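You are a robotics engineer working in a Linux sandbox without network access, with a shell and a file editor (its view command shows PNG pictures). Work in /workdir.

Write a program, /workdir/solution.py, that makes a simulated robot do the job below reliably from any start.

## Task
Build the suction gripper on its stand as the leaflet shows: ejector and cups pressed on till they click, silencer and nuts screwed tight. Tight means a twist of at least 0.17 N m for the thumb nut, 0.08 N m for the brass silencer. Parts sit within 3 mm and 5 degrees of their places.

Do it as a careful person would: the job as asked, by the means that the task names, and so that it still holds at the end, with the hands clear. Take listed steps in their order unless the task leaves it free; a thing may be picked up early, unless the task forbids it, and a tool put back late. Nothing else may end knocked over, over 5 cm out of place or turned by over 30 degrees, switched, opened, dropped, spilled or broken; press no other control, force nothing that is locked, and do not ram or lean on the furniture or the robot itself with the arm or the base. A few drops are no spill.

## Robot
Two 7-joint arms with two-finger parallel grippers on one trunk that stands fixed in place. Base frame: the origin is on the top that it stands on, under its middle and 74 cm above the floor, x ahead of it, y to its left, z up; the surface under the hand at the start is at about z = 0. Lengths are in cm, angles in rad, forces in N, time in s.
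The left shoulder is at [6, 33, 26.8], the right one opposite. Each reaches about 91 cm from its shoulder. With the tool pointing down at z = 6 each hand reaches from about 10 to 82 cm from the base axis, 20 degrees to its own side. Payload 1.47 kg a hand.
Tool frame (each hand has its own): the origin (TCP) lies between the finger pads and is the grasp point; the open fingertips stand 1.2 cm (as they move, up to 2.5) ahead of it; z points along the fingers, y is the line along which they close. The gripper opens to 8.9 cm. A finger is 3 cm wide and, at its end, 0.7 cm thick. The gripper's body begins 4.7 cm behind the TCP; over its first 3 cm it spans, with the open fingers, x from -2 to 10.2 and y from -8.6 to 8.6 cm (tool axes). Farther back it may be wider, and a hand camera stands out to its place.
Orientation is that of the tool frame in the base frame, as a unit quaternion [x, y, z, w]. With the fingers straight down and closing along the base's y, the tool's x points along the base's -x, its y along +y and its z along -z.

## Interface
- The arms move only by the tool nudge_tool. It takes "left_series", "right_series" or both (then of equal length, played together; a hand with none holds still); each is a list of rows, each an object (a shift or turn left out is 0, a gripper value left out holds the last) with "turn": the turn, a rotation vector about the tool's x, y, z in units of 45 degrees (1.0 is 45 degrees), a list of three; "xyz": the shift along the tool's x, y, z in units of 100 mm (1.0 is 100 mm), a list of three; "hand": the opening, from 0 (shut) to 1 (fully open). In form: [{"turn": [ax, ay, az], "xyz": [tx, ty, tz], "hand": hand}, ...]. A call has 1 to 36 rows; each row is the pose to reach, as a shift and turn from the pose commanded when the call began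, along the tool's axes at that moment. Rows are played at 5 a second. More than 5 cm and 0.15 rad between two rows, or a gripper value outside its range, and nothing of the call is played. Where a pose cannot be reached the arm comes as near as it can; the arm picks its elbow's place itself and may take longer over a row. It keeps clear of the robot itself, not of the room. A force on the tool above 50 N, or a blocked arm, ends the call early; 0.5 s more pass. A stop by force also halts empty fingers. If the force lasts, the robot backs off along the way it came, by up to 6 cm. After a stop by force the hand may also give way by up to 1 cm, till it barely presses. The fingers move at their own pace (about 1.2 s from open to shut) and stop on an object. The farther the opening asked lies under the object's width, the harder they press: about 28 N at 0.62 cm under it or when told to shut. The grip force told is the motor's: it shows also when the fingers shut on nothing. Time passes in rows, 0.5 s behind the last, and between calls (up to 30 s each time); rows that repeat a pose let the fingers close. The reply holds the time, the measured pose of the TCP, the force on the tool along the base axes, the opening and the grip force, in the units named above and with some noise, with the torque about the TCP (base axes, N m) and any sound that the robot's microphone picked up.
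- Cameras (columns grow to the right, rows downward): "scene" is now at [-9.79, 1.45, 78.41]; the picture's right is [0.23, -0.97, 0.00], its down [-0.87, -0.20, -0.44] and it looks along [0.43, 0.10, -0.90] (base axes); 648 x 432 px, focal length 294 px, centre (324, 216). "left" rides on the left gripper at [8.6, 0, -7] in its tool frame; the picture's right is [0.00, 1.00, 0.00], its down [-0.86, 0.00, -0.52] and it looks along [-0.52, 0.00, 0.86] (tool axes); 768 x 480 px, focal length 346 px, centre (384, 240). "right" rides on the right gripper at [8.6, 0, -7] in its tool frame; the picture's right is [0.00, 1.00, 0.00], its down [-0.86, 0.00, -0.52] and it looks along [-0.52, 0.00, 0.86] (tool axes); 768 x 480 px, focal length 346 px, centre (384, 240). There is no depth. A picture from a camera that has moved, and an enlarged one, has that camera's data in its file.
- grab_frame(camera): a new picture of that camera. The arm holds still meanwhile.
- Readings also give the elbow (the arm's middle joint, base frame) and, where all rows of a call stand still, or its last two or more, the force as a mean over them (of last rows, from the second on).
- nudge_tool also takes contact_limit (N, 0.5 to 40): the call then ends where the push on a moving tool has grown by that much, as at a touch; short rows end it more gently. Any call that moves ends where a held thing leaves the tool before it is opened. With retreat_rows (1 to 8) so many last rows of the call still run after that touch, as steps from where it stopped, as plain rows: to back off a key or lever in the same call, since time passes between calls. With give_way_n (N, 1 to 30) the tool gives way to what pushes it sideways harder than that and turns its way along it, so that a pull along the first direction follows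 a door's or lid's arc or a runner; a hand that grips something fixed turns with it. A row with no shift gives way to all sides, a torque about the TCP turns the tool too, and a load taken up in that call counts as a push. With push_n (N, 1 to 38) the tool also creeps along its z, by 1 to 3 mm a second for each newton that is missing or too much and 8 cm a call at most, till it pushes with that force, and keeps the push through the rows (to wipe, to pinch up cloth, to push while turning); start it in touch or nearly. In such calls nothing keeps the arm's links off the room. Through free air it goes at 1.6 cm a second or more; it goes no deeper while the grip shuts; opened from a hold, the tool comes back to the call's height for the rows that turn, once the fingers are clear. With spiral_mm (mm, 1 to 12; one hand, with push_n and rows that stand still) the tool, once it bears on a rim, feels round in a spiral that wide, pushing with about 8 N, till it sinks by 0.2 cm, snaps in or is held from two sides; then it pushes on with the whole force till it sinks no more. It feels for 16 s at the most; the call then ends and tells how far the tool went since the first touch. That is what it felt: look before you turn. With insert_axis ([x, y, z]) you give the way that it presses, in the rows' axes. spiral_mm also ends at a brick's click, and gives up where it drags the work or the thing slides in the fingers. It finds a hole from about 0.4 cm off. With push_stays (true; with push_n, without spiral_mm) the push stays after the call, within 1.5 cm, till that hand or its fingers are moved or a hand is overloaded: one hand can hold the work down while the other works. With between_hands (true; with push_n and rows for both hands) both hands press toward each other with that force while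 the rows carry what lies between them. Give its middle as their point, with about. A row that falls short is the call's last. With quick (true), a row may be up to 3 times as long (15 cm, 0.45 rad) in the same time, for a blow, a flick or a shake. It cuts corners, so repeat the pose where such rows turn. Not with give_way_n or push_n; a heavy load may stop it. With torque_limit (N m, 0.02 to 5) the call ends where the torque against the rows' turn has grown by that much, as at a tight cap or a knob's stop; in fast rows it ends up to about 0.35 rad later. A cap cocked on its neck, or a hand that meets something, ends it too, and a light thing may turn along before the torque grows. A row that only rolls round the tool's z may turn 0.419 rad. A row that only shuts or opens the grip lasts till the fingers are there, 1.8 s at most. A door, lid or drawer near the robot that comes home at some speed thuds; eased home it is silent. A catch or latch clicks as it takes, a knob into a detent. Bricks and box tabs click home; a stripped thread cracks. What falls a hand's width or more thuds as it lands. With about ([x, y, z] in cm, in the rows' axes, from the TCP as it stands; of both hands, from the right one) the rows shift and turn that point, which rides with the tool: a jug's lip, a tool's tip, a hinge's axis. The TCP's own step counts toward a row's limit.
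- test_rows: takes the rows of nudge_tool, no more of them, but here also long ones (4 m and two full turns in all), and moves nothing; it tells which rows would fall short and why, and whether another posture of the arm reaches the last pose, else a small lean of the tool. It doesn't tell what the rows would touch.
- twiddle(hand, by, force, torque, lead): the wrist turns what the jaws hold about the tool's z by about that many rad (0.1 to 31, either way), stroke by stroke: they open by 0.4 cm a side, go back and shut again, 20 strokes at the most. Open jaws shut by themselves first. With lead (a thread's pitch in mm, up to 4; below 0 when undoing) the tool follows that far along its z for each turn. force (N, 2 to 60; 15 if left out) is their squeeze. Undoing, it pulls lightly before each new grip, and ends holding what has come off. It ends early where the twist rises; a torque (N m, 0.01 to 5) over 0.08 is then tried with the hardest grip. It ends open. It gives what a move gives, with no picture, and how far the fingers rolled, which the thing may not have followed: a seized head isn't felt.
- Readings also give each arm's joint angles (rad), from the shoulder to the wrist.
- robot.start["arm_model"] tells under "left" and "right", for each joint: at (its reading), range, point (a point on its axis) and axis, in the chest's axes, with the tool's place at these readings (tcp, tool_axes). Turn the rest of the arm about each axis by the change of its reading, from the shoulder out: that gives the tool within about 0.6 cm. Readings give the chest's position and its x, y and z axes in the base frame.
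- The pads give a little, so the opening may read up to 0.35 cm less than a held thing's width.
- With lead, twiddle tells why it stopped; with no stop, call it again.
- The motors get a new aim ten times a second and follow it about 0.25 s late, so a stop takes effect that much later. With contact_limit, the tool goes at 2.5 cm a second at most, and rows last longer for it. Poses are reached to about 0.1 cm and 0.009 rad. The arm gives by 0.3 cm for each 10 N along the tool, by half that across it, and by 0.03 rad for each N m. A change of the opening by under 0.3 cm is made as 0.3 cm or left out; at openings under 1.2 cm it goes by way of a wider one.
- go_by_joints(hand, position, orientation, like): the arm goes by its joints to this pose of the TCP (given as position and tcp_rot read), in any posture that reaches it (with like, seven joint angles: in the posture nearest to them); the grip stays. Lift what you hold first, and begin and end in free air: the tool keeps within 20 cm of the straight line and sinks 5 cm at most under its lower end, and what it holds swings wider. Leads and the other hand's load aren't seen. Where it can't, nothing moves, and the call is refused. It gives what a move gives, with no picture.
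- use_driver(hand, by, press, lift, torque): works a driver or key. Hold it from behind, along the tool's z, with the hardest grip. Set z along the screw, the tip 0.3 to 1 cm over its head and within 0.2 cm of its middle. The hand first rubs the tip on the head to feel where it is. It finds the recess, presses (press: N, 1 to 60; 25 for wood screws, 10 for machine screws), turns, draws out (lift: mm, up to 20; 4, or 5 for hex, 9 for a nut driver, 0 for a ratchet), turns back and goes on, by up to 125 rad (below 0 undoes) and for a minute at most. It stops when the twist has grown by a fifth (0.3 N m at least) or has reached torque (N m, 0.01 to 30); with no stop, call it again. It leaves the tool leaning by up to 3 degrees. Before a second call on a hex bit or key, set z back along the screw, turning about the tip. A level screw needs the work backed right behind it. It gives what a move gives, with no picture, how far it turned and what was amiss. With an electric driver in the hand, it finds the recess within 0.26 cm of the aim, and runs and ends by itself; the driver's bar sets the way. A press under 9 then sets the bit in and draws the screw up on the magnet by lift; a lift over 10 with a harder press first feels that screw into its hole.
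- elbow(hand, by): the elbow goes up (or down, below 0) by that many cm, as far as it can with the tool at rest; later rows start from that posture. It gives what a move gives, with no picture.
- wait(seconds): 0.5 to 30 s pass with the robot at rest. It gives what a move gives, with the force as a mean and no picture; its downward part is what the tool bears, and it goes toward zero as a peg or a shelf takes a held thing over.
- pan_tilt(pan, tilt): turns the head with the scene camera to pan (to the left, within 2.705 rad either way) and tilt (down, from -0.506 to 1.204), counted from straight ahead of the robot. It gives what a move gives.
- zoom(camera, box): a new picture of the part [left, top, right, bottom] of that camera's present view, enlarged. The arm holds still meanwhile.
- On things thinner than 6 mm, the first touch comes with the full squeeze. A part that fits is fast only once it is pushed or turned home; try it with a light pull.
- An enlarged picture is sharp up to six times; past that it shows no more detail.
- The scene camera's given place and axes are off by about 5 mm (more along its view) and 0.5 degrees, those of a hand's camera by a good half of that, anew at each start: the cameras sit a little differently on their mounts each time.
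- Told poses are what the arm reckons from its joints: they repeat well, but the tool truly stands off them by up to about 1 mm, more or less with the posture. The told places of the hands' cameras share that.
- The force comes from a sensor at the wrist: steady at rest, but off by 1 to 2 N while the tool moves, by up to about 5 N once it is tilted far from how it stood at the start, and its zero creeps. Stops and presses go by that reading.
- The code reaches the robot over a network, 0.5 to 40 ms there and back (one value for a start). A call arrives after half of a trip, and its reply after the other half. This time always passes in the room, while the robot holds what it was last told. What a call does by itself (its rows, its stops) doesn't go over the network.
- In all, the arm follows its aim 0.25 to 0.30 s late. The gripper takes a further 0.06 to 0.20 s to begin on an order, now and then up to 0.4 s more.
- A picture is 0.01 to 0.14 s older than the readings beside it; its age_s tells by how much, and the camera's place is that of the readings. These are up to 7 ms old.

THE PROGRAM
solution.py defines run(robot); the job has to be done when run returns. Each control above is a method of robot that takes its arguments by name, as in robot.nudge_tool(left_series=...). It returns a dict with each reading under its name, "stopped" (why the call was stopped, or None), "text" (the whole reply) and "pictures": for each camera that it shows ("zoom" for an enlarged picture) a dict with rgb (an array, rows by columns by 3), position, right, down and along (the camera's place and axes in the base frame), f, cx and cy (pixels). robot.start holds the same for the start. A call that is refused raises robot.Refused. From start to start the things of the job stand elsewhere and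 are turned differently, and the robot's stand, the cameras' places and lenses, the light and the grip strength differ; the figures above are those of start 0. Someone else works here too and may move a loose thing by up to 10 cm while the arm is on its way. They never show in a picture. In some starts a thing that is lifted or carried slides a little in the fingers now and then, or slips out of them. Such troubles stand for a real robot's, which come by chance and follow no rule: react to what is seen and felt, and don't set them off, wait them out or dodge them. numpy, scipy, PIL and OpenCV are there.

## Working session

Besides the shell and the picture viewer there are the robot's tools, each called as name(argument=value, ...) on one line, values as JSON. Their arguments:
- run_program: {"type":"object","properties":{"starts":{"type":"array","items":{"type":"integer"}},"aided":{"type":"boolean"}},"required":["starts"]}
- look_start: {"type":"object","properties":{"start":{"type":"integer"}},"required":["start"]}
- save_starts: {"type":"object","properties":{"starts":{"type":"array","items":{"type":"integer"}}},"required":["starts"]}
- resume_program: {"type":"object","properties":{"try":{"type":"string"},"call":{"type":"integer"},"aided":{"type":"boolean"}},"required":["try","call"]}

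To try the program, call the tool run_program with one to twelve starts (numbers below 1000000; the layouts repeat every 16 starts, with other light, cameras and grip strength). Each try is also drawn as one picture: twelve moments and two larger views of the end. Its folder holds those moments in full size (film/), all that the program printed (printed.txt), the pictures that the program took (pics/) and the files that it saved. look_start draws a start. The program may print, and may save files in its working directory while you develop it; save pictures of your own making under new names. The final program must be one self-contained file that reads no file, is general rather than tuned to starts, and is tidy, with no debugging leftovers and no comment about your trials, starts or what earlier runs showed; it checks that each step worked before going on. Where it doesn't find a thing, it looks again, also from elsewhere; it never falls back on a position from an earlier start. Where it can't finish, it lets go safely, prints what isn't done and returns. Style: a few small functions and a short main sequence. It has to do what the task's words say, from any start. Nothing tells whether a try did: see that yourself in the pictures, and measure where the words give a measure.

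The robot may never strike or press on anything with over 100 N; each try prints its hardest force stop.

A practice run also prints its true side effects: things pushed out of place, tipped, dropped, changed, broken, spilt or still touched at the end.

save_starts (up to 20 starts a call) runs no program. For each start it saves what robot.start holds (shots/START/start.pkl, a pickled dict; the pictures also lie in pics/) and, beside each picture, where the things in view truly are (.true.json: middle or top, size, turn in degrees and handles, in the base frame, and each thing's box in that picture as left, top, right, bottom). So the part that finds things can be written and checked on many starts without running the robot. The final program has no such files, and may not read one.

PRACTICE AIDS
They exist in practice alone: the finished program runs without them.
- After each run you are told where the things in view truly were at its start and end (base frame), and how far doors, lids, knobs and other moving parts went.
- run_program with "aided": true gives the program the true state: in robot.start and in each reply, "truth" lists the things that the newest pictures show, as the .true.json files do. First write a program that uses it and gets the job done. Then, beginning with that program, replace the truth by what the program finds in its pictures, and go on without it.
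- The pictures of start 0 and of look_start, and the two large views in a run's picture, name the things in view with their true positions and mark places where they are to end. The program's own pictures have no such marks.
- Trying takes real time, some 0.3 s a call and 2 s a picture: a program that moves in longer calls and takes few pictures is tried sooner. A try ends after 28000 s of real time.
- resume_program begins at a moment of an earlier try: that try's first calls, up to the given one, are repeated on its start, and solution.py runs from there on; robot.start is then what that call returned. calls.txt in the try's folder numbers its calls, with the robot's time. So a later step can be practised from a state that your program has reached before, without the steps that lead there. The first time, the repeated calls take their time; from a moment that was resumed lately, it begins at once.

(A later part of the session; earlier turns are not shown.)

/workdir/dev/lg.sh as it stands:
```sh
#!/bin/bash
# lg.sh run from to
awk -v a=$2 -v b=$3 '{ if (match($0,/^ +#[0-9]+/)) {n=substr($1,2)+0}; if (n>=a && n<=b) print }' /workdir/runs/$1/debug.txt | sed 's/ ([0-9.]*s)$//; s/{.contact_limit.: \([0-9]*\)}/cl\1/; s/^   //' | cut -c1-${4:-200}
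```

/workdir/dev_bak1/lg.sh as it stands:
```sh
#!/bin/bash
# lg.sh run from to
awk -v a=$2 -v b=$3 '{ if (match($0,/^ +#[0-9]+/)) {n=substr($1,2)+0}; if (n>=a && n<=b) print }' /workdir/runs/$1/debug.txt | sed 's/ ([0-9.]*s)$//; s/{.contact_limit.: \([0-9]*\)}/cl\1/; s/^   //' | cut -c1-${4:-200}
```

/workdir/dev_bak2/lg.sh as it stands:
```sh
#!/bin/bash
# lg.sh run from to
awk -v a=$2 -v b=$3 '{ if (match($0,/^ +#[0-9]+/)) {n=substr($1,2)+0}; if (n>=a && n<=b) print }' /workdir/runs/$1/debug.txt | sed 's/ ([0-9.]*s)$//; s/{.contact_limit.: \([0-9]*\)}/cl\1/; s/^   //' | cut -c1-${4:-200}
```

run_program(starts=[64,65,66,68,69,70,72,73])

```text
start 64: the program ran to its end; ended at 124 s after 49 calls; force stops 0; side effects: none; picture: runs/027_start64/film.png
truly, at the start (base frame, cm): cup arm middle [37.7, 8.7, 2.6], turned -132.0 degrees; cup arm middle [24.1, 31.0, 2.6], turned -68.0 degrees; thumb nut middle [33.5, 27.9, 0.8], turned -10.0 degrees; suction cup middle [32.0, -13.0, 1.9], turned -66.0 degrees; suction cup middle [10.5, 15.3, 1.1], turned 26.0 degrees; thumb nut middle [41.3, 31.3, 0.8], turned -90.0 degrees; suction cup middle [28.8, 2.4, 1.1], turned 91.0 degrees; suction cup middle [42.5, -3.6, 1.1], turned -107.0 degrees; vacuum ejector middle [13.1, 5.8, 1.1], turned -116.0 degrees; brass silencer middle [25.0, -22.9, 0.8], turned 144.0 degrees; leaflet middle [57.2, 23.6, 13.3], turned -82.0 degrees; cup holder middle [27.0, -7.5, 0.7], turned -90.0 degrees
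truly, at the end (base frame, cm): cup arm middle [37.7, 8.7, 2.6], turned -132.0 degrees; cup arm middle [48.1, -23.1, 0.8], turned 142.0 degrees; thumb nut middle [33.5, 27.9, 0.8], turned -10.0 degrees; suction cup middle [32.0, -13.0, 1.9], turned -66.0 degrees; suction cup middle [10.5, 15.3, 1.1], turned 26.0 degrees; thumb nut middle [41.3, 31.3, 0.8], turned -90.0 degrees; suction cup middle [28.8, 2.4, 1.1], turned 91.0 degrees; suction cup middle [42.5, -3.6, 1.1], turned -107.0 degrees; vacuum ejector middle [13.1, 5.8, 1.1], turned -116.0 degrees; brass silencer middle [25.0, -22.9, 0.8], turned 144.0 degrees; cup holder middle [27.0, -7.5, 0.7], turned -90.0 degrees
#48 DROP cup arm at [ 45. -20.  23.]
#49 Setback: the cup arm slipped out of the fingers.
#49 Setback: the left arm has no free way.
#49 Setback: the left arm has no free way.
#49 Setback: the left arm has no free way.
#49 Setback: the left arm has no free way.
#49 Setback: the left arm has no free way.
#49 Setback: the left arm has no free way.
#49 Setback: the left arm has no free way.
#49 Stopped: too many setbacks.
#49 Not mounted: ejector, silencer, cup arm, cup arm, thumb nut, thumb nut, suction cup, suction cup, suction cup, suction cup

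start 65: the program ran to its end; ended at 1301 s after 349 calls; force stops 0; side effects: none; picture: runs/027_start65/film.png
truly, at the start (base frame, cm): cup arm middle [43.8, -5.7, 2.6], turned 2.0 degrees; cup arm middle [24.0, 13.3, 2.6], turned -170.0 degrees; thumb nut middle [45.6, 15.1, 0.8], turned 72.0 degrees; suction cup middle [22.2, -6.9, 1.1], turned 110.0 degrees; suction cup middle [43.0, 5.8, 1.1], turned -15.0 degrees; thumb nut middle [40.0, 22.4, 0.8], turned -94.0 degrees; suction cup middle [25.5, -2.5, 1.1], turned -68.0 degrees; suction cup middle [34.7, -36.6, 1.9], turned -120.0 degrees; vacuum ejector middle [47.1, -24.4, 1.1], turned -23.0 degrees; brass silencer middle [29.8, -15.4, 0.8], turned -150.0 degrees; cup holder middle [29.9, -31.5, 0.7], turned -83.0 degrees; leaflet middle [69.6, -1.2, 13.3], turned -90.0 degrees
truly, at the end (base frame, cm): cup arm middle [34.9, 1.4, 8.7], turned -90.0 degrees; cup arm middle [35.0, -11.4, 8.8], turned -90.0 degrees; thumb nut middle [35.0, 1.4, 8.3], turned -18.0 degrees; suction cup middle [39.9, 1.4, 11.7], turned 172.0 degrees; suction cup middle [29.9, 1.4, 11.7], turned 32.0 degrees; thumb nut middle [35.0, -11.4, 8.3], turned 156.0 degrees; suction cup middle [40.0, -11.4, 11.7], turned -165.0 degrees; suction cup middle [30.0, -11.4, 11.7], turned -58.0 degrees; vacuum ejector middle [35.0, -5.0, 7.6], turned -90.0 degrees; brass silencer middle [36.3, -5.0, 9.7], turned -23.0 degrees
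#56 DROP ejector at [34.  1. 31.]
#57 Setback: the ejector slipped out of the fingers.
#169 Setback: the thumb nut slipped out of the fingers.
#238 DROP suction cup at [34. -1. 30.]
#239 Setback: the suction cup slipped out of the fingers.
#349 The suction gripper is built.

start 66: the program ran to its end; ended at 126 s after 46 calls; force stops 0; side effects: none; picture: runs/027_start66/film.png
truly, at the start (base frame, cm): cup arm middle [30.8, 26.0, 2.6], turned 70.0 degrees; cup arm middle [31.0, 41.1, 2.6], turned -11.0 degrees; thumb nut middle [12.4, 11.9, 0.8], turned -72.0 degrees; suction cup middle [18.2, 9.3, 1.1], turned -89.0 degrees; suction cup middle [43.9, 15.7, 1.1], turned 29.0 degrees; thumb nut middle [17.4, 22.2, 0.8], turned 91.0 degrees; suction cup middle [11.9, -16.3, 1.9], turned 85.0 degrees; suction cup middle [38.1, 0.5, 1.1], turned -45.0 degrees; vacuum ejector middle [31.2, -29.9, 1.1], turned -80.0 degrees; brass silencer middle [24.7, 12.4, 1.8], turned 41.0 degrees; leaflet middle [61.2, 9.1, 13.3], turned -99.0 degrees; cup holder middle [20.9, -12.7, 0.7], turned -100.0 degrees
truly, at the end (base frame, cm): cup arm middle [30.8, 26.0, 2.6], turned 70.0 degrees; cup arm middle [31.0, 41.1, 2.6], turned -11.0 degrees; thumb nut middle [12.4, 11.9, 0.8], turned -72.0 degrees; suction cup middle [18.2, 9.3, 1.1], turned -89.0 degrees; suction cup middle [43.9, 15.7, 1.1], turned 29.0 degrees; thumb nut middle [17.4, 22.2, 0.8], turned 91.0 degrees; suction cup middle [11.9, -16.3, 1.9], turned 85.0 degrees; suction cup middle [38.5, 0.4, 1.1], turned -46.0 degrees; vacuum ejector middle [33.6, 1.1, 1.1], turned 53.0 degrees; brass silencer middle [24.7, 12.4, 1.8], turned 41.0 degrees; cup holder middle [20.9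, -12.7, 0.7], turned -100.0 degrees; leaflet middle [61.2, 9.1, 13.3], turned -99.0 degrees
#45 DROP ejector at [35. -6. 27.]
#46 Setback: the ejector slipped out of the fingers.
#46 Setback: the right arm has no free way.
#46 Setback: the right arm has no free way.
#46 Setback: the right arm has no free way.
#46 Setback: the right arm has no free way.
#46 Setback: the right arm has no free way.
#46 Setback: the right arm has no free way.
#46 Setback: the right arm has no free way.
#46 Stopped: too many setbacks.
#46 Not mounted: ejector, silencer, cup arm, cup arm, thumb nut, thumb nut, suction cup, suction cup, suction cup, suction cup

start 68: the program ran to its end; ended at 869 s after 208 calls; force stops 0; side effects: none; picture: runs/027_start68/film.png
truly, at the start (base frame, cm): cup arm middle [47.5, 13.7, 2.6], turned -111.0 degrees; cup arm middle [37.2, 43.1, 2.6], turned 87.0 degrees; thumb nut middle [51.4, 25.2, 0.8], turned 67.0 degrees; suction cup middle [51.1, 5.1, 1.1], turned -162.0 degrees; suction cup middle [44.3, 3.6, 1.1], turned 7.0 degrees; thumb nut middle [34.5, 26.3, 0.8], turned 20.0 degrees; suction cup middle [20.8, 16.1, 1.1], turned -21.0 degrees; suction cup middle [20.2, 4.0, 1.1], turned -35.0 degrees; vacuum ejector middle [29.1, -19.3, 1.6], turned -166.0 degrees; brass silencer middle [41.1, -2.9, 1.6], turned 113.0 degrees; cup holder middle [36.9, -10.1, 0.7], turned -76.0 degrees; leaflet middle [66.0, 6.5, 13.3], turned -93.0 degrees
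truly, at the end (base frame, cm): cup arm middle [35.1, 21.4, 8.8], turned 90.0 degrees; cup arm middle [35.1, 8.6, 8.8], turned 90.0 degrees; thumb nut middle [35.0, 21.4, 8.3], turned 105.0 degrees; suction cup middle [51.1, 5.1, 1.1], turned -162.0 degrees; suction cup middle [44.3, 3.6, 1.1], turned 7.0 degrees; thumb nut middle [1.9, 45.1, 1.1], turned 68.0 degrees; suction cup middle [20.8, 16.1, 1.1], turned -21.0 degrees; suction cup middle [20.2, 4.0, 1.1], turned -35.0 degrees; vacuum ejector middle [35.0, 15.0, 7.6], turned -90.0 degrees; brass silencer middle [36.3, 15.0, 9.7], turned 79.0 degrees
#139 DROP thumb nut at [35. 24. 17.]
#140 Setback: the thumb nut slipped out of the fingers.
#165 Setback: the left arm has no free way.
#172 Setback: the left arm has no free way.
#178 Setback: the left arm has no free way.
#184 Setback: the left arm has no free way.
#190 Setback: the left arm has no free way.
#196 Setback: the left arm has no free way.
#202 Setback: the left arm has no free way.
#208 Setback: the left arm has no free way.
#208 Stopped: too many setbacks.
#208 Not mounted: thumb nut, suction cup, suction cup, suction cup, suction cup

start 69: the program ran to its end; ended at 1327 s after 359 calls; force stops 0; side effects: none; picture: runs/027_start69/film.png
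truly, at the start (base frame, cm): cup arm middle [46.5, 4.1, 2.6], turned 119.0 degrees; cup arm middle [24.0, 18.2, 2.6], turned 84.0 degrees; thumb nut middle [27.6, 34.4, 0.8], turned -175.0 degrees; suction cup middle [20.9, -20.7, 1.1], turned -158.0 degrees; suction cup middle [21.8, -11.3, 1.1], turned 82.0 degrees; thumb nut middle [45.3, 13.5, 0.8], turned 129.0 degrees; suction cup middle [29.7, -4.9, 1.1], turned 91.0 degrees; suction cup middle [38.8, -5.2, 1.1], turned 112.0 degrees; vacuum ejector middle [49.3, -23.7, 1.1], turned 104.0 degrees; brass silencer middle [23.0, 7.4, 0.8], turned 37.0 degrees; cup holder middle [37.0, -17.5, 0.7], turned -90.0 degrees; leaflet middle [65.5, 14.9, 13.3], turned -96.0 degrees
truly, at the end (base frame, cm): cup arm middle [35.0, 11.4, 8.7], turned 90.0 degrees; cup arm middle [35.1, -1.4, 8.7], turned 90.0 degrees; thumb nut middle [35.0, -1.4, 8.3], turned -123.0 degrees; suction cup middle [30.1, -1.4, 11.7], turned -175.0 degrees; suction cup middle [40.1, -1.4, 11.7], turned 69.0 degrees; thumb nut middle [35.0, 11.4, 8.3], turned 16.0 degrees; suction cup middle [30.0, 11.3, 11.7], turned 69.0 degrees; suction cup middle [40.0, 11.4, 11.7], turned 158.0 degrees; vacuum ejector middle [35.0, 5.0, 7.6], turned -90.0 degrees; brass silencer middle [36.3, 5.0, 9.7], turned 39.0 degrees
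#44 Setback: the right arm was stopped on its way.
#45 Setback: the ejector slipped out of the fingers.
#121 DROP cup arm at [38. 10. 18.]
#122 Setback: the cup arm slipped out of the fingers.
#171 DROP thumb nut at [49. 15. 16.]
#172 Setback: the thumb nut slipped out of the fingers.
#211 Setback: the thumb nut slipped out of the fingers.
#226 Setback: the thumb nut slipped out of the fingers.
#283 DROP suction cup at [30.  3. 17.]
#284 Setback: the suction cup slipped out of the fingers.
#359 The suction gripper is built.

start 70: the program ran to its end; ended at 1738 s after 526 calls; force stops 0; side effects: none; picture: runs/027_start70/film.png
truly, at the start (base frame, cm): cup arm middle [21.0, 4.9, 2.6], turned 180.0 degrees; cup arm middle [37.0, 29.0, 2.6], turned -48.0 degrees; thumb nut middle [45.1, 10.5, 0.8], turned -126.0 degrees; suction cup middle [26.1, 17.2, 1.1], turned -129.0 degrees; suction cup middle [44.8, -2.9, 1.1], turned 104.0 degrees; thumb nut middle [40.2, 18.0, 0.8], turned -97.0 degrees; suction cup middle [46.5, 3.2, 1.1], turned 120.0 degrees; suction cup middle [51.5, -12.3, 1.1], turned 54.0 degrees; vacuum ejector middle [51.3, -7.3, 1.1], turned 133.0 degrees; brass silencer middle [39.4, -29.9, 0.8], turned -136.0 degrees; cup holder middle [37.0, -17.5, 0.7], turned -90.0 degrees; leaflet middle [66.3, -2.4, 13.3], turned -91.0 degrees
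truly, at the end (base frame, cm): cup arm middle [35.0, 11.4, 8.7], turned 90.0 degrees; cup arm middle [35.1, -1.4, 8.8], turned -90.0 degrees; thumb nut middle [35.0, 11.4, 8.3], turned -165.0 degrees; suction cup middle [40.1, -1.4, 11.7], turned -74.0 degrees; suction cup middle [40.0, 11.4, 11.7], turned -136.0 degrees; thumb nut middle [35.0, -1.4, 8.3], turned -5.0 degrees; suction cup middle [30.0, 11.4, 11.7], turned 12.0 degrees; suction cup middle [40.0, -1.5, 13.8], turned 161.0 degrees; vacuum ejector middle [35.0, 5.0, 7.6], turned -90.0 degrees; brass silencer middle [36.3, 5.0, 9.7], turned -21.0 degrees
#104 Setback: the cup arm slipped out of the fingers.
#195 DROP thumb nut at [40. 18. 16.]
#196 Setback: the thumb nut slipped out of the fingers.
#232 DROP suction cup at [40. 11. 17.]
#233 Setback: the suction cup slipped out of the fingers.
#248 Setback: the suction cup is gone.
#311 DROP suction cup at [40. -1. 17.]
#312 Setback: the suction cup slipped out of the fingers.
#327 Setback: the suction cup is gone.
#359 Setback: the suction cup is gone.
#370 Setback: the suction cup is gone.
#396 Setback: no suction cup is to be seen.
#420 Setback: no suction cup is to be seen.
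#447 Setback: the suction cup is gone.
#473 Setback: no suction cup is to be seen.
#500 Setback: the suction cup is gone.
#526 Setback: no suction cup is to be seen.
#526 Stopped: too many setbacks.
#526 Not mounted: suction cup

start 72: the program ran to its end; ended at 591 s after 187 calls; force stops 0; side effects: none; picture: runs/027_start72/film.png
truly, at the start (base frame, cm): cup arm middle [34.8, 28.9, 2.6], turned -75.0 degrees; cup arm middle [18.0, 21.3, 2.6], turned -86.0 degrees; thumb nut middle [20.5, -1.6, 0.8], turned 29.0 degrees; suction cup middle [35.0, -23.1, 1.9], turned 128.0 degrees; suction cup middle [31.6, 17.1, 1.1], turned -106.0 degrees; thumb nut middle [33.9, 41.7, 0.8], turned 79.0 degrees; suction cup middle [44.8, -2.7, 1.1], turned 159.0 degrees; suction cup middle [45.6, -10.6, 1.1], turned -121.0 degrees; vacuum ejector middle [16.7, -11.0, 1.1], turned 29.0 degrees; brass silencer middle [37.6, 17.7, 0.8], turned -162.0 degrees; cup holder middle [32.0, -17.5, 0.7], turned -90.0 degrees; leaflet middle [60.4, 13.0, 13.3], turned -91.0 degrees
truly, at the end (base frame, cm): cup arm middle [34.8, 28.9, 2.6], turned -75.0 degrees; cup arm middle [18.0, 21.3, 2.6], turned -86.0 degrees; thumb nut middle [20.5, -1.6, 0.8], turned 29.0 degrees; suction cup middle [35.0, -23.1, 1.9], turned 128.0 degrees; suction cup middle [31.6, 17.1, 1.1], turned -106.0 degrees; thumb nut middle [33.9, 41.7, 0.8], turned 79.0 degrees; suction cup middle [42.7, -3.8, 1.0], turned 175.0 degrees; suction cup middle [45.6, -10.6, 1.1], turned -121.0 degrees; vacuum ejector middle [47.3, -5.6, 1.1], turned -10.0 degrees; brass silencer middle [37.6, 17.7, 0.8], turned -162.0 degrees
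#57 DROP ejector at [34.  1. 31.]
#58 Setback: the ejector slipped out of the fingers.
#74 Setback: the fingers missed the ejector.
#93 Setback: the fingers missed the ejector.
#112 Setback: the fingers missed the ejector.
#130 Setback: the fingers missed the ejector.
#148 Setback: the fingers missed the ejector.
#166 Setback: the fingers missed the ejector.
#184 Setback: the fingers missed the ejector.
#184 Stopped: too many setbacks.
#187 Not mounted: ejector, silencer, cup arm, cup arm, thumb nut, thumb nut, suction cup, suction cup, suction cup, suction cup

start 73: the program ran to its end; ended at 1218 s after 322 calls; force stops 0; side effects: none; picture: runs/027_start73/film.png
truly, at the start (base frame, cm): cup arm middle [44.5, 12.8, 2.6], turned 148.0 degrees; cup arm middle [31.2, 34.8, 2.6], turned 35.0 degrees; thumb nut middle [51.9, 14.5, 0.8], turned -69.0 degrees; suction cup middle [29.4, -18.1, 1.9], turned 27.0 degrees; suction cup middle [27.4, 22.4, 1.1], turned 86.0 degrees; thumb nut middle [52.5, 30.1, 0.8], turned 43.0 degrees; suction cup middle [24.3, 2.9, 1.1], turned 68.0 degrees; suction cup middle [31.3, -10.1, 1.9], turned -147.0 degrees; vacuum ejector middle [21.8, -24.8, 1.1], turned 146.0 degrees; brass silencer middle [45.0, 0.8, 0.8], turned -65.0 degrees; cup holder middle [37.0, -12.5, 0.7], turned -90.0 degrees; leaflet middle [65.6, 6.6, 13.3], turned -90.0 degrees
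truly, at the end (base frame, cm): cup arm middle [35.1, 16.4, 8.7], turned -90.0 degrees; cup arm middle [35.0, 3.6, 8.7], turned 90.0 degrees; thumb nut middle [35.0, 16.4, 8.3], turned -130.0 degrees; suction cup middle [30.0, 3.6, 11.7], turned 58.0 degrees; suction cup middle [30.1, 16.4, 11.7], turned 42.0 degrees; thumb nut middle [35.0, 3.6, 8.3], turned 168.0 degrees; suction cup middle [40.1, 16.4, 11.7], turned 85.0 degrees; suction cup middle [40.0, 3.5, 11.7], turned -116.0 degrees; vacuum ejector middle [35.0, 10.0, 7.6], turned -90.0 degrees; brass silencer middle [36.3, 10.0, 9.7], turned -25.0 degrees
#76 DROP silencer at [45.  1. 16.]
#77 Setback: the silencer slipped out of the fingers.
#135 DROP cup arm at [36. 16. 18.]
#136 Setback: the cup arm slipped out of the fingers.
#216 DROP thumb nut at [41.  8. 16.]
#217 Setback: the thumb nut slipped out of the fingers.
#322 The suction gripper is built.
```

```bash
cd /workdir/dev; ./lg.sh 027_start64 36 49 200 | head -30; ./lg.sh 027_start66 40 46 200 | head -14; grep -n "joint\|go_by" ../runs/027_start64/calls.txt | tail -3 | cut -c1-400; grep -n "go_by" ../runs/027_start66/calls.txt | tail -2 | cut -c1-400; cat why.py
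```

```text
#38 98s go_by r  p[35.98, -46.05, 59.97] F[-0.3, -0.2, -0.4] gap 8.88/0.0  
#39 103s go_by l  p[27.59, 32.47, 17.07] F[-0.5, -0.2, 0.0] gap 8.88/0.1  
#40 106s nudge l cl8 p[27.58, 32.58, 9.9] F[-0.1, -0.7, 0.0] gap 4.61/0.1  
find: cup arm 3.4 [24.  31.1  2.6] t1
look_at: True [24.   31.1   0.06] yaw 22.1 tilt 1.0 pic 15
#42 109s nudge l  p[27.21, 32.39, 7.78] F[-0.5, -0.3, 0.3] gap 3.19/0.1  
#43 112s nudge l cl5 p[25.97, 31.85, 3.08] F[-0.3, -0.5, 0.0] gap 3.19/0.0  
#44 114s nudge l  p[25.97, 31.85, 3.08] F[-0.3, -0.6, 0.1] gap 1.61/27.8  
#45 116s nudge l  p[27.78, 32.57, 9.86] F[-0.3, -0.1, -1.0] gap 1.61/27.9  
#46 118s nudge l  p[27.74, 32.58, 21.63] F[-0.3, -0.2, -1.2] gap 1.61/28.2  
#47 121s go_by l  p[45.45, -18.58, 24.12] F[0.0, -0.6, -1.0] gap 1.61/27.8  
#48 122s nudge l  p[45.47, -18.55, 24.11] F[-0.3, -0.4, -0.2] gap 2.23/0.1  heard: thud
#49 124s nudge l  p[45.47, -18.55, 24.1] F[-0.3, -0.4, -0.1] gap 0.0/20.6  
Setback: the cup arm slipped out of the fingers.
Setback: the left arm has no free way.
Setback: the left arm has no free way.
Setback: the left arm has no free way.
Setback: the left arm has no free way.
Setback: the left arm has no free way.
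Setback: the left arm has no free way.
Setback: the left arm has no free way.
Stopped: too many setbacks.
Not mounted: ejector, silencer, cup arm, cup arm, thumb nut, thumb nut, suction cup, suction cup, suction cup, suction cup
#40 113s nudge r  p[31.19, -29.84, 7.97] F[-0.1, -0.2, 0.4] gap 6.8/0.0  
#41 116s nudge r cl5 p[31.25, -29.84, 2.94] F[-0.1, -0.2, 0.4] gap 6.8/0.0  
#42 117s nudge r  p[31.25, -29.84, 2.95] F[-0.1, -0.1, 0.5] gap 5.21/27.6  
#43 120s nudge r  p[31.27, -29.86, 18.39] F[0.0, -0.1, -0.3] gap 5.21/27.7  
#44 122s go_by r  p[34.94, -6.78, 28.87] F[-1.2, -0.4, -0.1] gap 5.21/26.8  
#45 124s nudge r  p[34.94, -6.8, 28.84] F[-1.2, -0.4, 0.4] gap 5.8/0.1  heard: thud
#46 126s nudge r  p[34.94, -6.8, 28.83] F[-1.2, -0.4, 0.5] gap 0.0/22.8  
Setback: the ejector slipped out of the fingers.
Setback: the right arm has no free way.
Setback: the right arm has no free way.
Setback: the right arm has no free way.
Setback: the right arm has no free way.
Setback: the right arm has no free way.
Setback: the right arm has no free way.
38:38 97.9 s go_by_joints
39:39 102.7 s go_by_joints
47:47 120.9 s go_by_joints
37:37 103.3 s go_by_joints
44:44 122.2 s go_by_joints
from lib import *
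from collections import Counter
P={0:'012_start0',10:'012_start10',**{s:f'017_start{s}' for s in (1,2,3,5,6,7)},**{s:f'018_start{s}' for s in (4,8,9,11,13,14,15)}}
def why_arm(bench,hand,q):
    T, balls = hand.linkage.balls(q)
    near, out = np.r_[bench.leaflet.cloud, bench.stand.cloud[::20] + 6 * Z], bench.other(hand).keep_out
    r=[]
    if hand.linkage.strain(q)>=3: r.append('strain%.1f'%hand.linkage.strain(q))
    if balls[:, 0].max() >= bench.leaflet.middle[0] - 4: r.append('wall')
    if balls[:, 2].min() <= 11: r.append('low')
    if cdist(balls, near).min() <= 7: r.append('near')
    d=(cdist(balls, out[:, :3]) - out[:, 3] - 4.4)
    if d.min()<=0: r.append('armout%d/%.1f'%(d.min(0).argmin()//9,d.min()))
    d=cdist(apply(T, HULL), out[:, :3]) - out[:, 3]
    if d.min()<=0: r.append('hullout%d/%.1f'%(d.min(0).argmin()//9,d.min()))
    return r
def why(bench,hand,T):
    qs=hand.linkage.postures(T)
    if not qs: return 'noIK'
    w=[why_arm(bench,hand,q) for q in qs]
    return 'ok' if any(not x for x in w) else ','.join(w[0])
```

```bash
cd /workdir/dev; ./lg.sh 027_start72 56 112 200; ./lg.sh 027_start68 138 166 200 | grep -v nudge
```

```text
#56 154s go_by r  p[36.03, -46.06, 60.02] F[-0.3, -0.8, 0.0] gap 6.41/0.1  
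#57 156s nudge l  p[34.08, 2.94, 32.17] F[-0.1, -0.2, 0.1] gap 2.81/0.1  heard: thud, thud
#58 158s nudge l  p[34.08, 2.94, 32.16] F[-0.2, -0.3, 0.2] gap 0.0/22.1  
Setback: the ejector slipped out of the fingers.
#59 163s go_by l  p[35.95, 46.12, 60.03] F[0.2, -0.1, 0.1] gap 0.0/22.1  
find: holder 8.3 [ 32.  -17.4   0.7] t0; 0.7 [58.5  0.6  0.7] t0
find: cup arm 4.5 [18.  21.   2.6] t1; 4.2 [34.7 28.9  2.6] t0
find: suction cup 7.6 [ 35.1 -23.    1.9] t0; 6.7 [31.4 16.9  1.1] t0; 6.5 [ 45.3 -10.4   1.1] t0; 6.1 [42.4 -3.5  1. ] t70
find: silencer 4.1 [37.3 17.5  0.8] t90
find: thumb nut 10.4 [33.5 41.2  0.7] t1; 7.3 [20.6 -1.7  0.7] t0; 3.3 [46.4 -7.6  1.2] t90
find: ejector 7.9 [47.2 -6.1  1.1] t89; 0.8 [30.1 10.8  2.1] t91
#66 196s go_by r  p[42.08, -9.08, 28.09] F[-1.0, 0.2, 1.0] gap 6.41/0.0  
#67 198s go_by r  p[42.04, -9.13, 18.09] F[-1.1, 0.4, 1.3] gap 6.41/0.1  
#68 202s nudge r cl8 p[41.99, -9.16, 8.42] F[-0.8, -0.1, 1.1] gap 5.68/0.0  
find: ejector 8.0 [47.4 -6.   1.1] t90; -0.1 [40.3 -2.7  1.1] t90
look_at: True [48.03 -7.23  1.1 ] yaw 26.4 tilt 90.0 pic 24
#70 206s nudge r  p[43.49, -8.39, 6.97] F[-1.2, 0.2, 1.0] gap 3.48/0.0  
#71 209s nudge r cl5 p[46.61, -6.78, 3.38] F[-0.8, 0.0, 1.3] gap 3.48/0.0  
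#72 211s nudge r  p[46.61, -6.78, 3.42] F[-1.1, 0.1, 2.3] gap 2.03/27.7  
#73 213s nudge r  p[46.61, -6.77, 3.42] F[-1.1, -0.1, 1.0] gap 3.45/0.0  
#74 214s nudge r  p[42.07, -9.03, 8.29] F[-0.6, -0.1, 1.2] gap 3.45/0.1  
Setback: the fingers missed the ejector.
#75 216s nudge r  p[37.62, -11.23, 13.28] F[-1.1, 0.0, 0.9] gap 3.45/0.0  
#76 218s nudge r  p[37.62, -11.28, 18.39] F[-1.1, -0.1, 1.0] gap 3.45/0.0  
#77 219s go_by r  p[37.58, -11.28, 28.46] F[-1.1, 0.2, 0.9] gap 3.45/0.0  
#78 223s go_by r  p[36.08, -45.9, 59.97] F[-0.2, -0.5, 0.2] gap 3.45/0.1  
find: holder 8.3 [ 32.  -17.4   0.7] t0
find: cup arm 4.5 [18.  21.   2.6] t1; 4.1 [34.7 28.9  2.6] t0
find: suction cup 7.6 [ 35.1 -23.    1.9] t0; 6.8 [31.4 16.9  1.1] t0; 6.3 [ 45.5 -10.5   1.1] t0; 6.1 [42.5 -3.6  1. ] t70
find: silencer 3.9 [37.3 17.5  0.8] t90
find: thumb nut 10.4 [33.5 41.2  0.7] t1; 7.3 [20.6 -1.7  0.7] t0
find: ejector 8.3 [47.2 -6.   1.1] t90; 0.8 [30.  10.8  2.1] t91
#85 257s go_by r  p[41.92, -8.96, 28.38] F[-0.9, 0.0, 1.1] gap 3.45/0.0  
#86 259s go_by r  p[41.93, -8.96, 18.32] F[-0.9, -0.1, 0.9] gap 3.45/0.1  
#87 264s nudge r cl8 p[41.81, -9.02, 8.58] F[-0.8, 0.0, 1.0] gap 5.63/0.0  
find: ejector 8.4 [47.5 -6.   1.1] t90; -0.1 [40.1 -2.6  1.1] t90
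look_at: True [48.06 -7.19  1.1 ] yaw 26.0 tilt 90.1 pic 31
#89 268s nudge r  p[43.32, -8.39, 7.02] F[-1.0, -0.1, 1.1] gap 3.45/0.0  
#90 271s nudge r cl5 p[46.59, -6.83, 3.61] F[-1.1, -0.1, 0.8] gap 3.45/0.1  
#91 273s nudge r  p[46.59, -6.83, 3.62] F[-1.1, -0.1, 1.1] gap 2.03/27.2  
#92 274s nudge r  p[46.59, -6.83, 3.62] F[-1.0, -0.2, 0.8] gap 3.45/0.0  
#93 276s nudge r  p[42.06, -8.98, 8.39] F[-1.0, -0.3, 0.7] gap 3.45/0.1  
Setback: the fingers missed the ejector.
#94 278s nudge r  p[37.53, -11.11, 13.3] F[-0.8, 0.3, 1.1] gap 3.45/0.0  
#95 279s nudge r  p[37.51, -11.11, 18.46] F[-1.1, -0.3, 0.7] gap 3.45/0.0  
#96 281s go_by r  p[37.53, -11.13, 28.49] F[-0.6, -0.3, 0.8] gap 3.45/0.1  
#97 284s go_by r  p[35.98, -46.07, 60.01] F[0.0, -0.2, 0.0] gap 3.45/0.1  
find: holder 8.3 [ 32.  -17.4   0.7] t0; 0.7 [58.5  0.6  0.7] t0
find: cup arm 4.5 [17.9 21.   2.6] t1; 4.1 [34.7 28.9  2.6] t0
find: suction cup 7.7 [ 35.1 -23.    1.9] t0; 6.6 [31.4 16.9  1.1] t0; 6.4 [ 45.5 -10.5   1.1] t0; 6.0 [42.5 -3.6  1. ] t70
find: silencer 3.9 [37.3 17.5  0.8] t90
find: thumb nut 10.3 [33.5 41.2  0.7] t1; 7.3 [20.6 -1.7  0.7] t0
find: ejector 8.2 [47.2 -6.   1.1] t90; 1.1 [30.3 10.9  2.1] t91
#104 318s go_by l  p[42.03, -9.02, 28.32] F[0.8, 0.6, -0.4] gap 0.0/21.9  
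#105 319s go_by l  p[42.01, -8.96, 18.36] F[0.3, 0.4, -0.4] gap 0.0/22.1  
#106 324s nudge l cl8 p[42.02, -8.98, 8.37] F[0.5, 0.1, -0.3] gap 5.68/0.0  
find: ejector 7.5 [47.4 -6.   1.1] t90; -0.0 [40.2 -2.6  1.1] t90
look_at: True [47.99 -7.23  1.12] yaw 25.9 tilt 89.9 pic 38
#108 329s nudge l  p[43.32, -8.47, 7.04] F[0.5, 0.3, -0.4] gap 3.48/0.1  
#109 332s nudge l cl5 p[46.52, -6.74, 3.45] F[0.3, -0.1, -0.2] gap 3.48/0.0  
#110 333s nudge l  p[46.52, -6.74, 3.45] F[0.3, 0.0, 0.0] gap 2.03/28.1  
#111 335s nudge l  p[46.52, -6.74, 3.45] F[0.5, 0.1, -0.2] gap 3.45/0.1  
#112 336s nudge l  p[42.04, -8.93, 8.4] F[0.3, 0.3, -0.3] gap 3.45/0.0  
Setback: the fingers missed the ejector.
#138 439s go_by l  p[34.64, 23.97, 19.87] F[0.3, -0.1, -0.4] gap 2.28/27.9  
Setback: the thumb nut slipped out of the fingers.
#141 446s go_by l  p[36.0, 46.03, 60.01] F[0.4, -0.2, -0.3] gap 0.0/22.6  
find: holder 8.7 [ 36.7 -10.    0.7] t0
find: suction cup 6.4 [20.8 16.2  1.1] t0; 6.2 [51.   5.   1.1] t0; 6.1 [20.2  4.1  1.1] t0; 5.5 [44.2  3.5  1.1] t0
find: thumb nut 9.3 [ 1.8 45.2  1.2] t89; 9.1 [51.3 25.2  0.7] t1; 3.3 [60.4 28.3  1.2] t90
#148 464s go_by l  p[51.36, 25.24, 17.93] F[0.3, 0.2, -0.5] gap 0.0/22.1  
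find: thumb nut 9.1 [51.3 25.3  0.8] t0
look_at: True [51.32 25.34  0.  ] yaw 3.0 tilt 0.2 pic 38
#155 484s go_by l  p[35.04, 21.39, 18.76] F[0.4, -0.2, -0.2] gap 2.4/27.8  
check_hold: thumb nut [-0.07  0.07 -0.02] [-0.1 -0.2 -0.1] share 0.61 score 7.3 pic 39
seat_as_seen: [-0.05  0.11 -0.01] [-0.  -0.  -0.1] share 0.56 score 1.6 pic 39
lower: True off [0.03 0.01 0.63]
#160 554s twidd l {'by': 31, 'torque': 0.25, 'lead': 1.0} p[34.96, 21.48, 11.0] F[0.5, -0.5, -0.3] gap 3.56/0.1  fingers rolled: 16.232 | strokes: 6
#161 614s twidd l {'by': 31, 'torque': 0.25, 'lead': 1.0} p[35.04, 21.51, 10.62] F[0.4, -0.4, -0.1] gap 3.56/0.1  fingers rolled: 15.708 | strokes: 6
#162 651s twidd l {'by': 31, 'torque': 0.25, 'lead': 1.0} p[35.01, 21.44, 10.51] F[0.1, -0.3, -0.3] gap 3.56/0.1 the twist at the wrist rose to the torque asked for fingers rolled: 5.829 | strokes: 4
look_on_seat: [-0.01 -0.02 -0.  ] [0.  0.2 0. ] share 0.68 score 8.8 pic 40
===== mount thumb nut cpu 131s
Setback: the left arm has no free way.
#166 688s go_by l  p[36.03, 45.95, 60.0] F[0.2, -1.2, -0.1] gap 3.56/0.1  
find: holder 8.7 [ 36.7 -10.    0.7] t0
find: suction cup 6.3 [20.8 16.2  1.1] t0; 6.0 [20.2  4.1  1.1] t0; 5.4 [44.2  3.6  1.1] t0; 5.4 [51.   5.1  1.1] t0
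find: thumb nut 9.6 [ 1.9 45.2  1.2] t89; 3.3 [36.6 22.4  1.2] t90; 2.9 [60.5 27.7  1.2] t90
Setback: the left arm has no free way.
find: holder 8.7 [ 36.7 -10.    0.7] t0
find: suction cup 6.3 [20.8 16.2  1.1] t0; 6.2 [20.2  4.1  1.1] t0; 5.4 [51.   5.1  1.1] t0; 5.3 [44.3  3.7  1.1] t0
find: thumb nut 9.4 [ 1.9 45.2  1.2] t89; 3.0 [35.2 22.4  1.2] t90; 2.6 [60.7 27.8  1.2] t90
Setback: the left arm has no free way.
find: holder 8.7 [ 36.7 -10.    0.7] t0
find: suction cup 6.4 [20.8 16.2  1.1] t0; 6.1 [20.2  4.1  1.1] t0; 5.4 [51.   5.2  1.1] t0; 5.3 [44.3  3.7  1.1] t0
find: thumb nut 9.2 [ 1.9 45.2  1.2] t89; 2.3 [60.1 28.   1.2] t90; 2.3 [37.1 22.4  1.2] t90
Setback: the left arm has no free way.
find: holder 8.7 [ 36.7 -10.    0.7] t0
find: suction cup 6.3 [20.8 16.2  1.1] t0; 6.1 [20.2  4.1  1.1] t0; 5.4 [51.   5.2  1.1] t0; 5.3 [44.3  3.7  1.1] t0
find: thumb nut 9.4 [ 1.9 45.2  1.2] t89; 3.1 [60.3 28.   1.2] t90; 2.4 [36.9 22.1  1.2] t90
Setback: the left arm has no free way.
find: holder 8.7 [ 36.7 -10.    0.7] t0
find: suction cup 6.4 [20.8 16.2  1.1] t0; 6.2 [20.2  4.1  1.1] t0; 5.4 [51.   5.2  1.1] t0; 5.3 [44.3  3.7  1.1] t0
find: thumb nut 9.4 [ 1.9 45.2  1.2] t89; 3.1 [60.3 28.5  1.2] t90; 2.6 [37.3 22.1  1.2] t90
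Setback: the left arm has no free way.
find: holder 8.7 [ 36.7 -10.    0.7] t0
find: suction cup 6.4 [20.8 16.2  1.1] t0; 6.1 [20.2  4.1  1.1] t0; 5.4 [51.   5.2  1.1] t0; 5.3 [44.3  3.7  1.1] t0
find: thumb nut 9.4 [ 1.9 45.2  1.2] t89; 3.4 [60.5 28.   1.2] t90; 3.0 [36.7 22.4  1.2] t90
Setback: the left arm has no free way.
find: holder 8.7 [ 36.7 -10.    0.7] t0
find: suction cup 6.4 [20.8 16.2  1.1] t0; 6.2 [20.2  4.1  1.1] t0; 5.4 [51.   5.2  1.1] t0; 5.3 [44.3  3.7  1.1] t0
find: thumb nut 9.4 [ 1.9 45.2  1.2] t89; 2.7 [60.6 27.8  1.2] t90; 2.1 [37.6 22.   1.3] t90
Setback: the left arm has no free way.
Stopped: too many setbacks.
Not mounted: thumb nut, suction cup, suction cup, suction cup, suction cup
```

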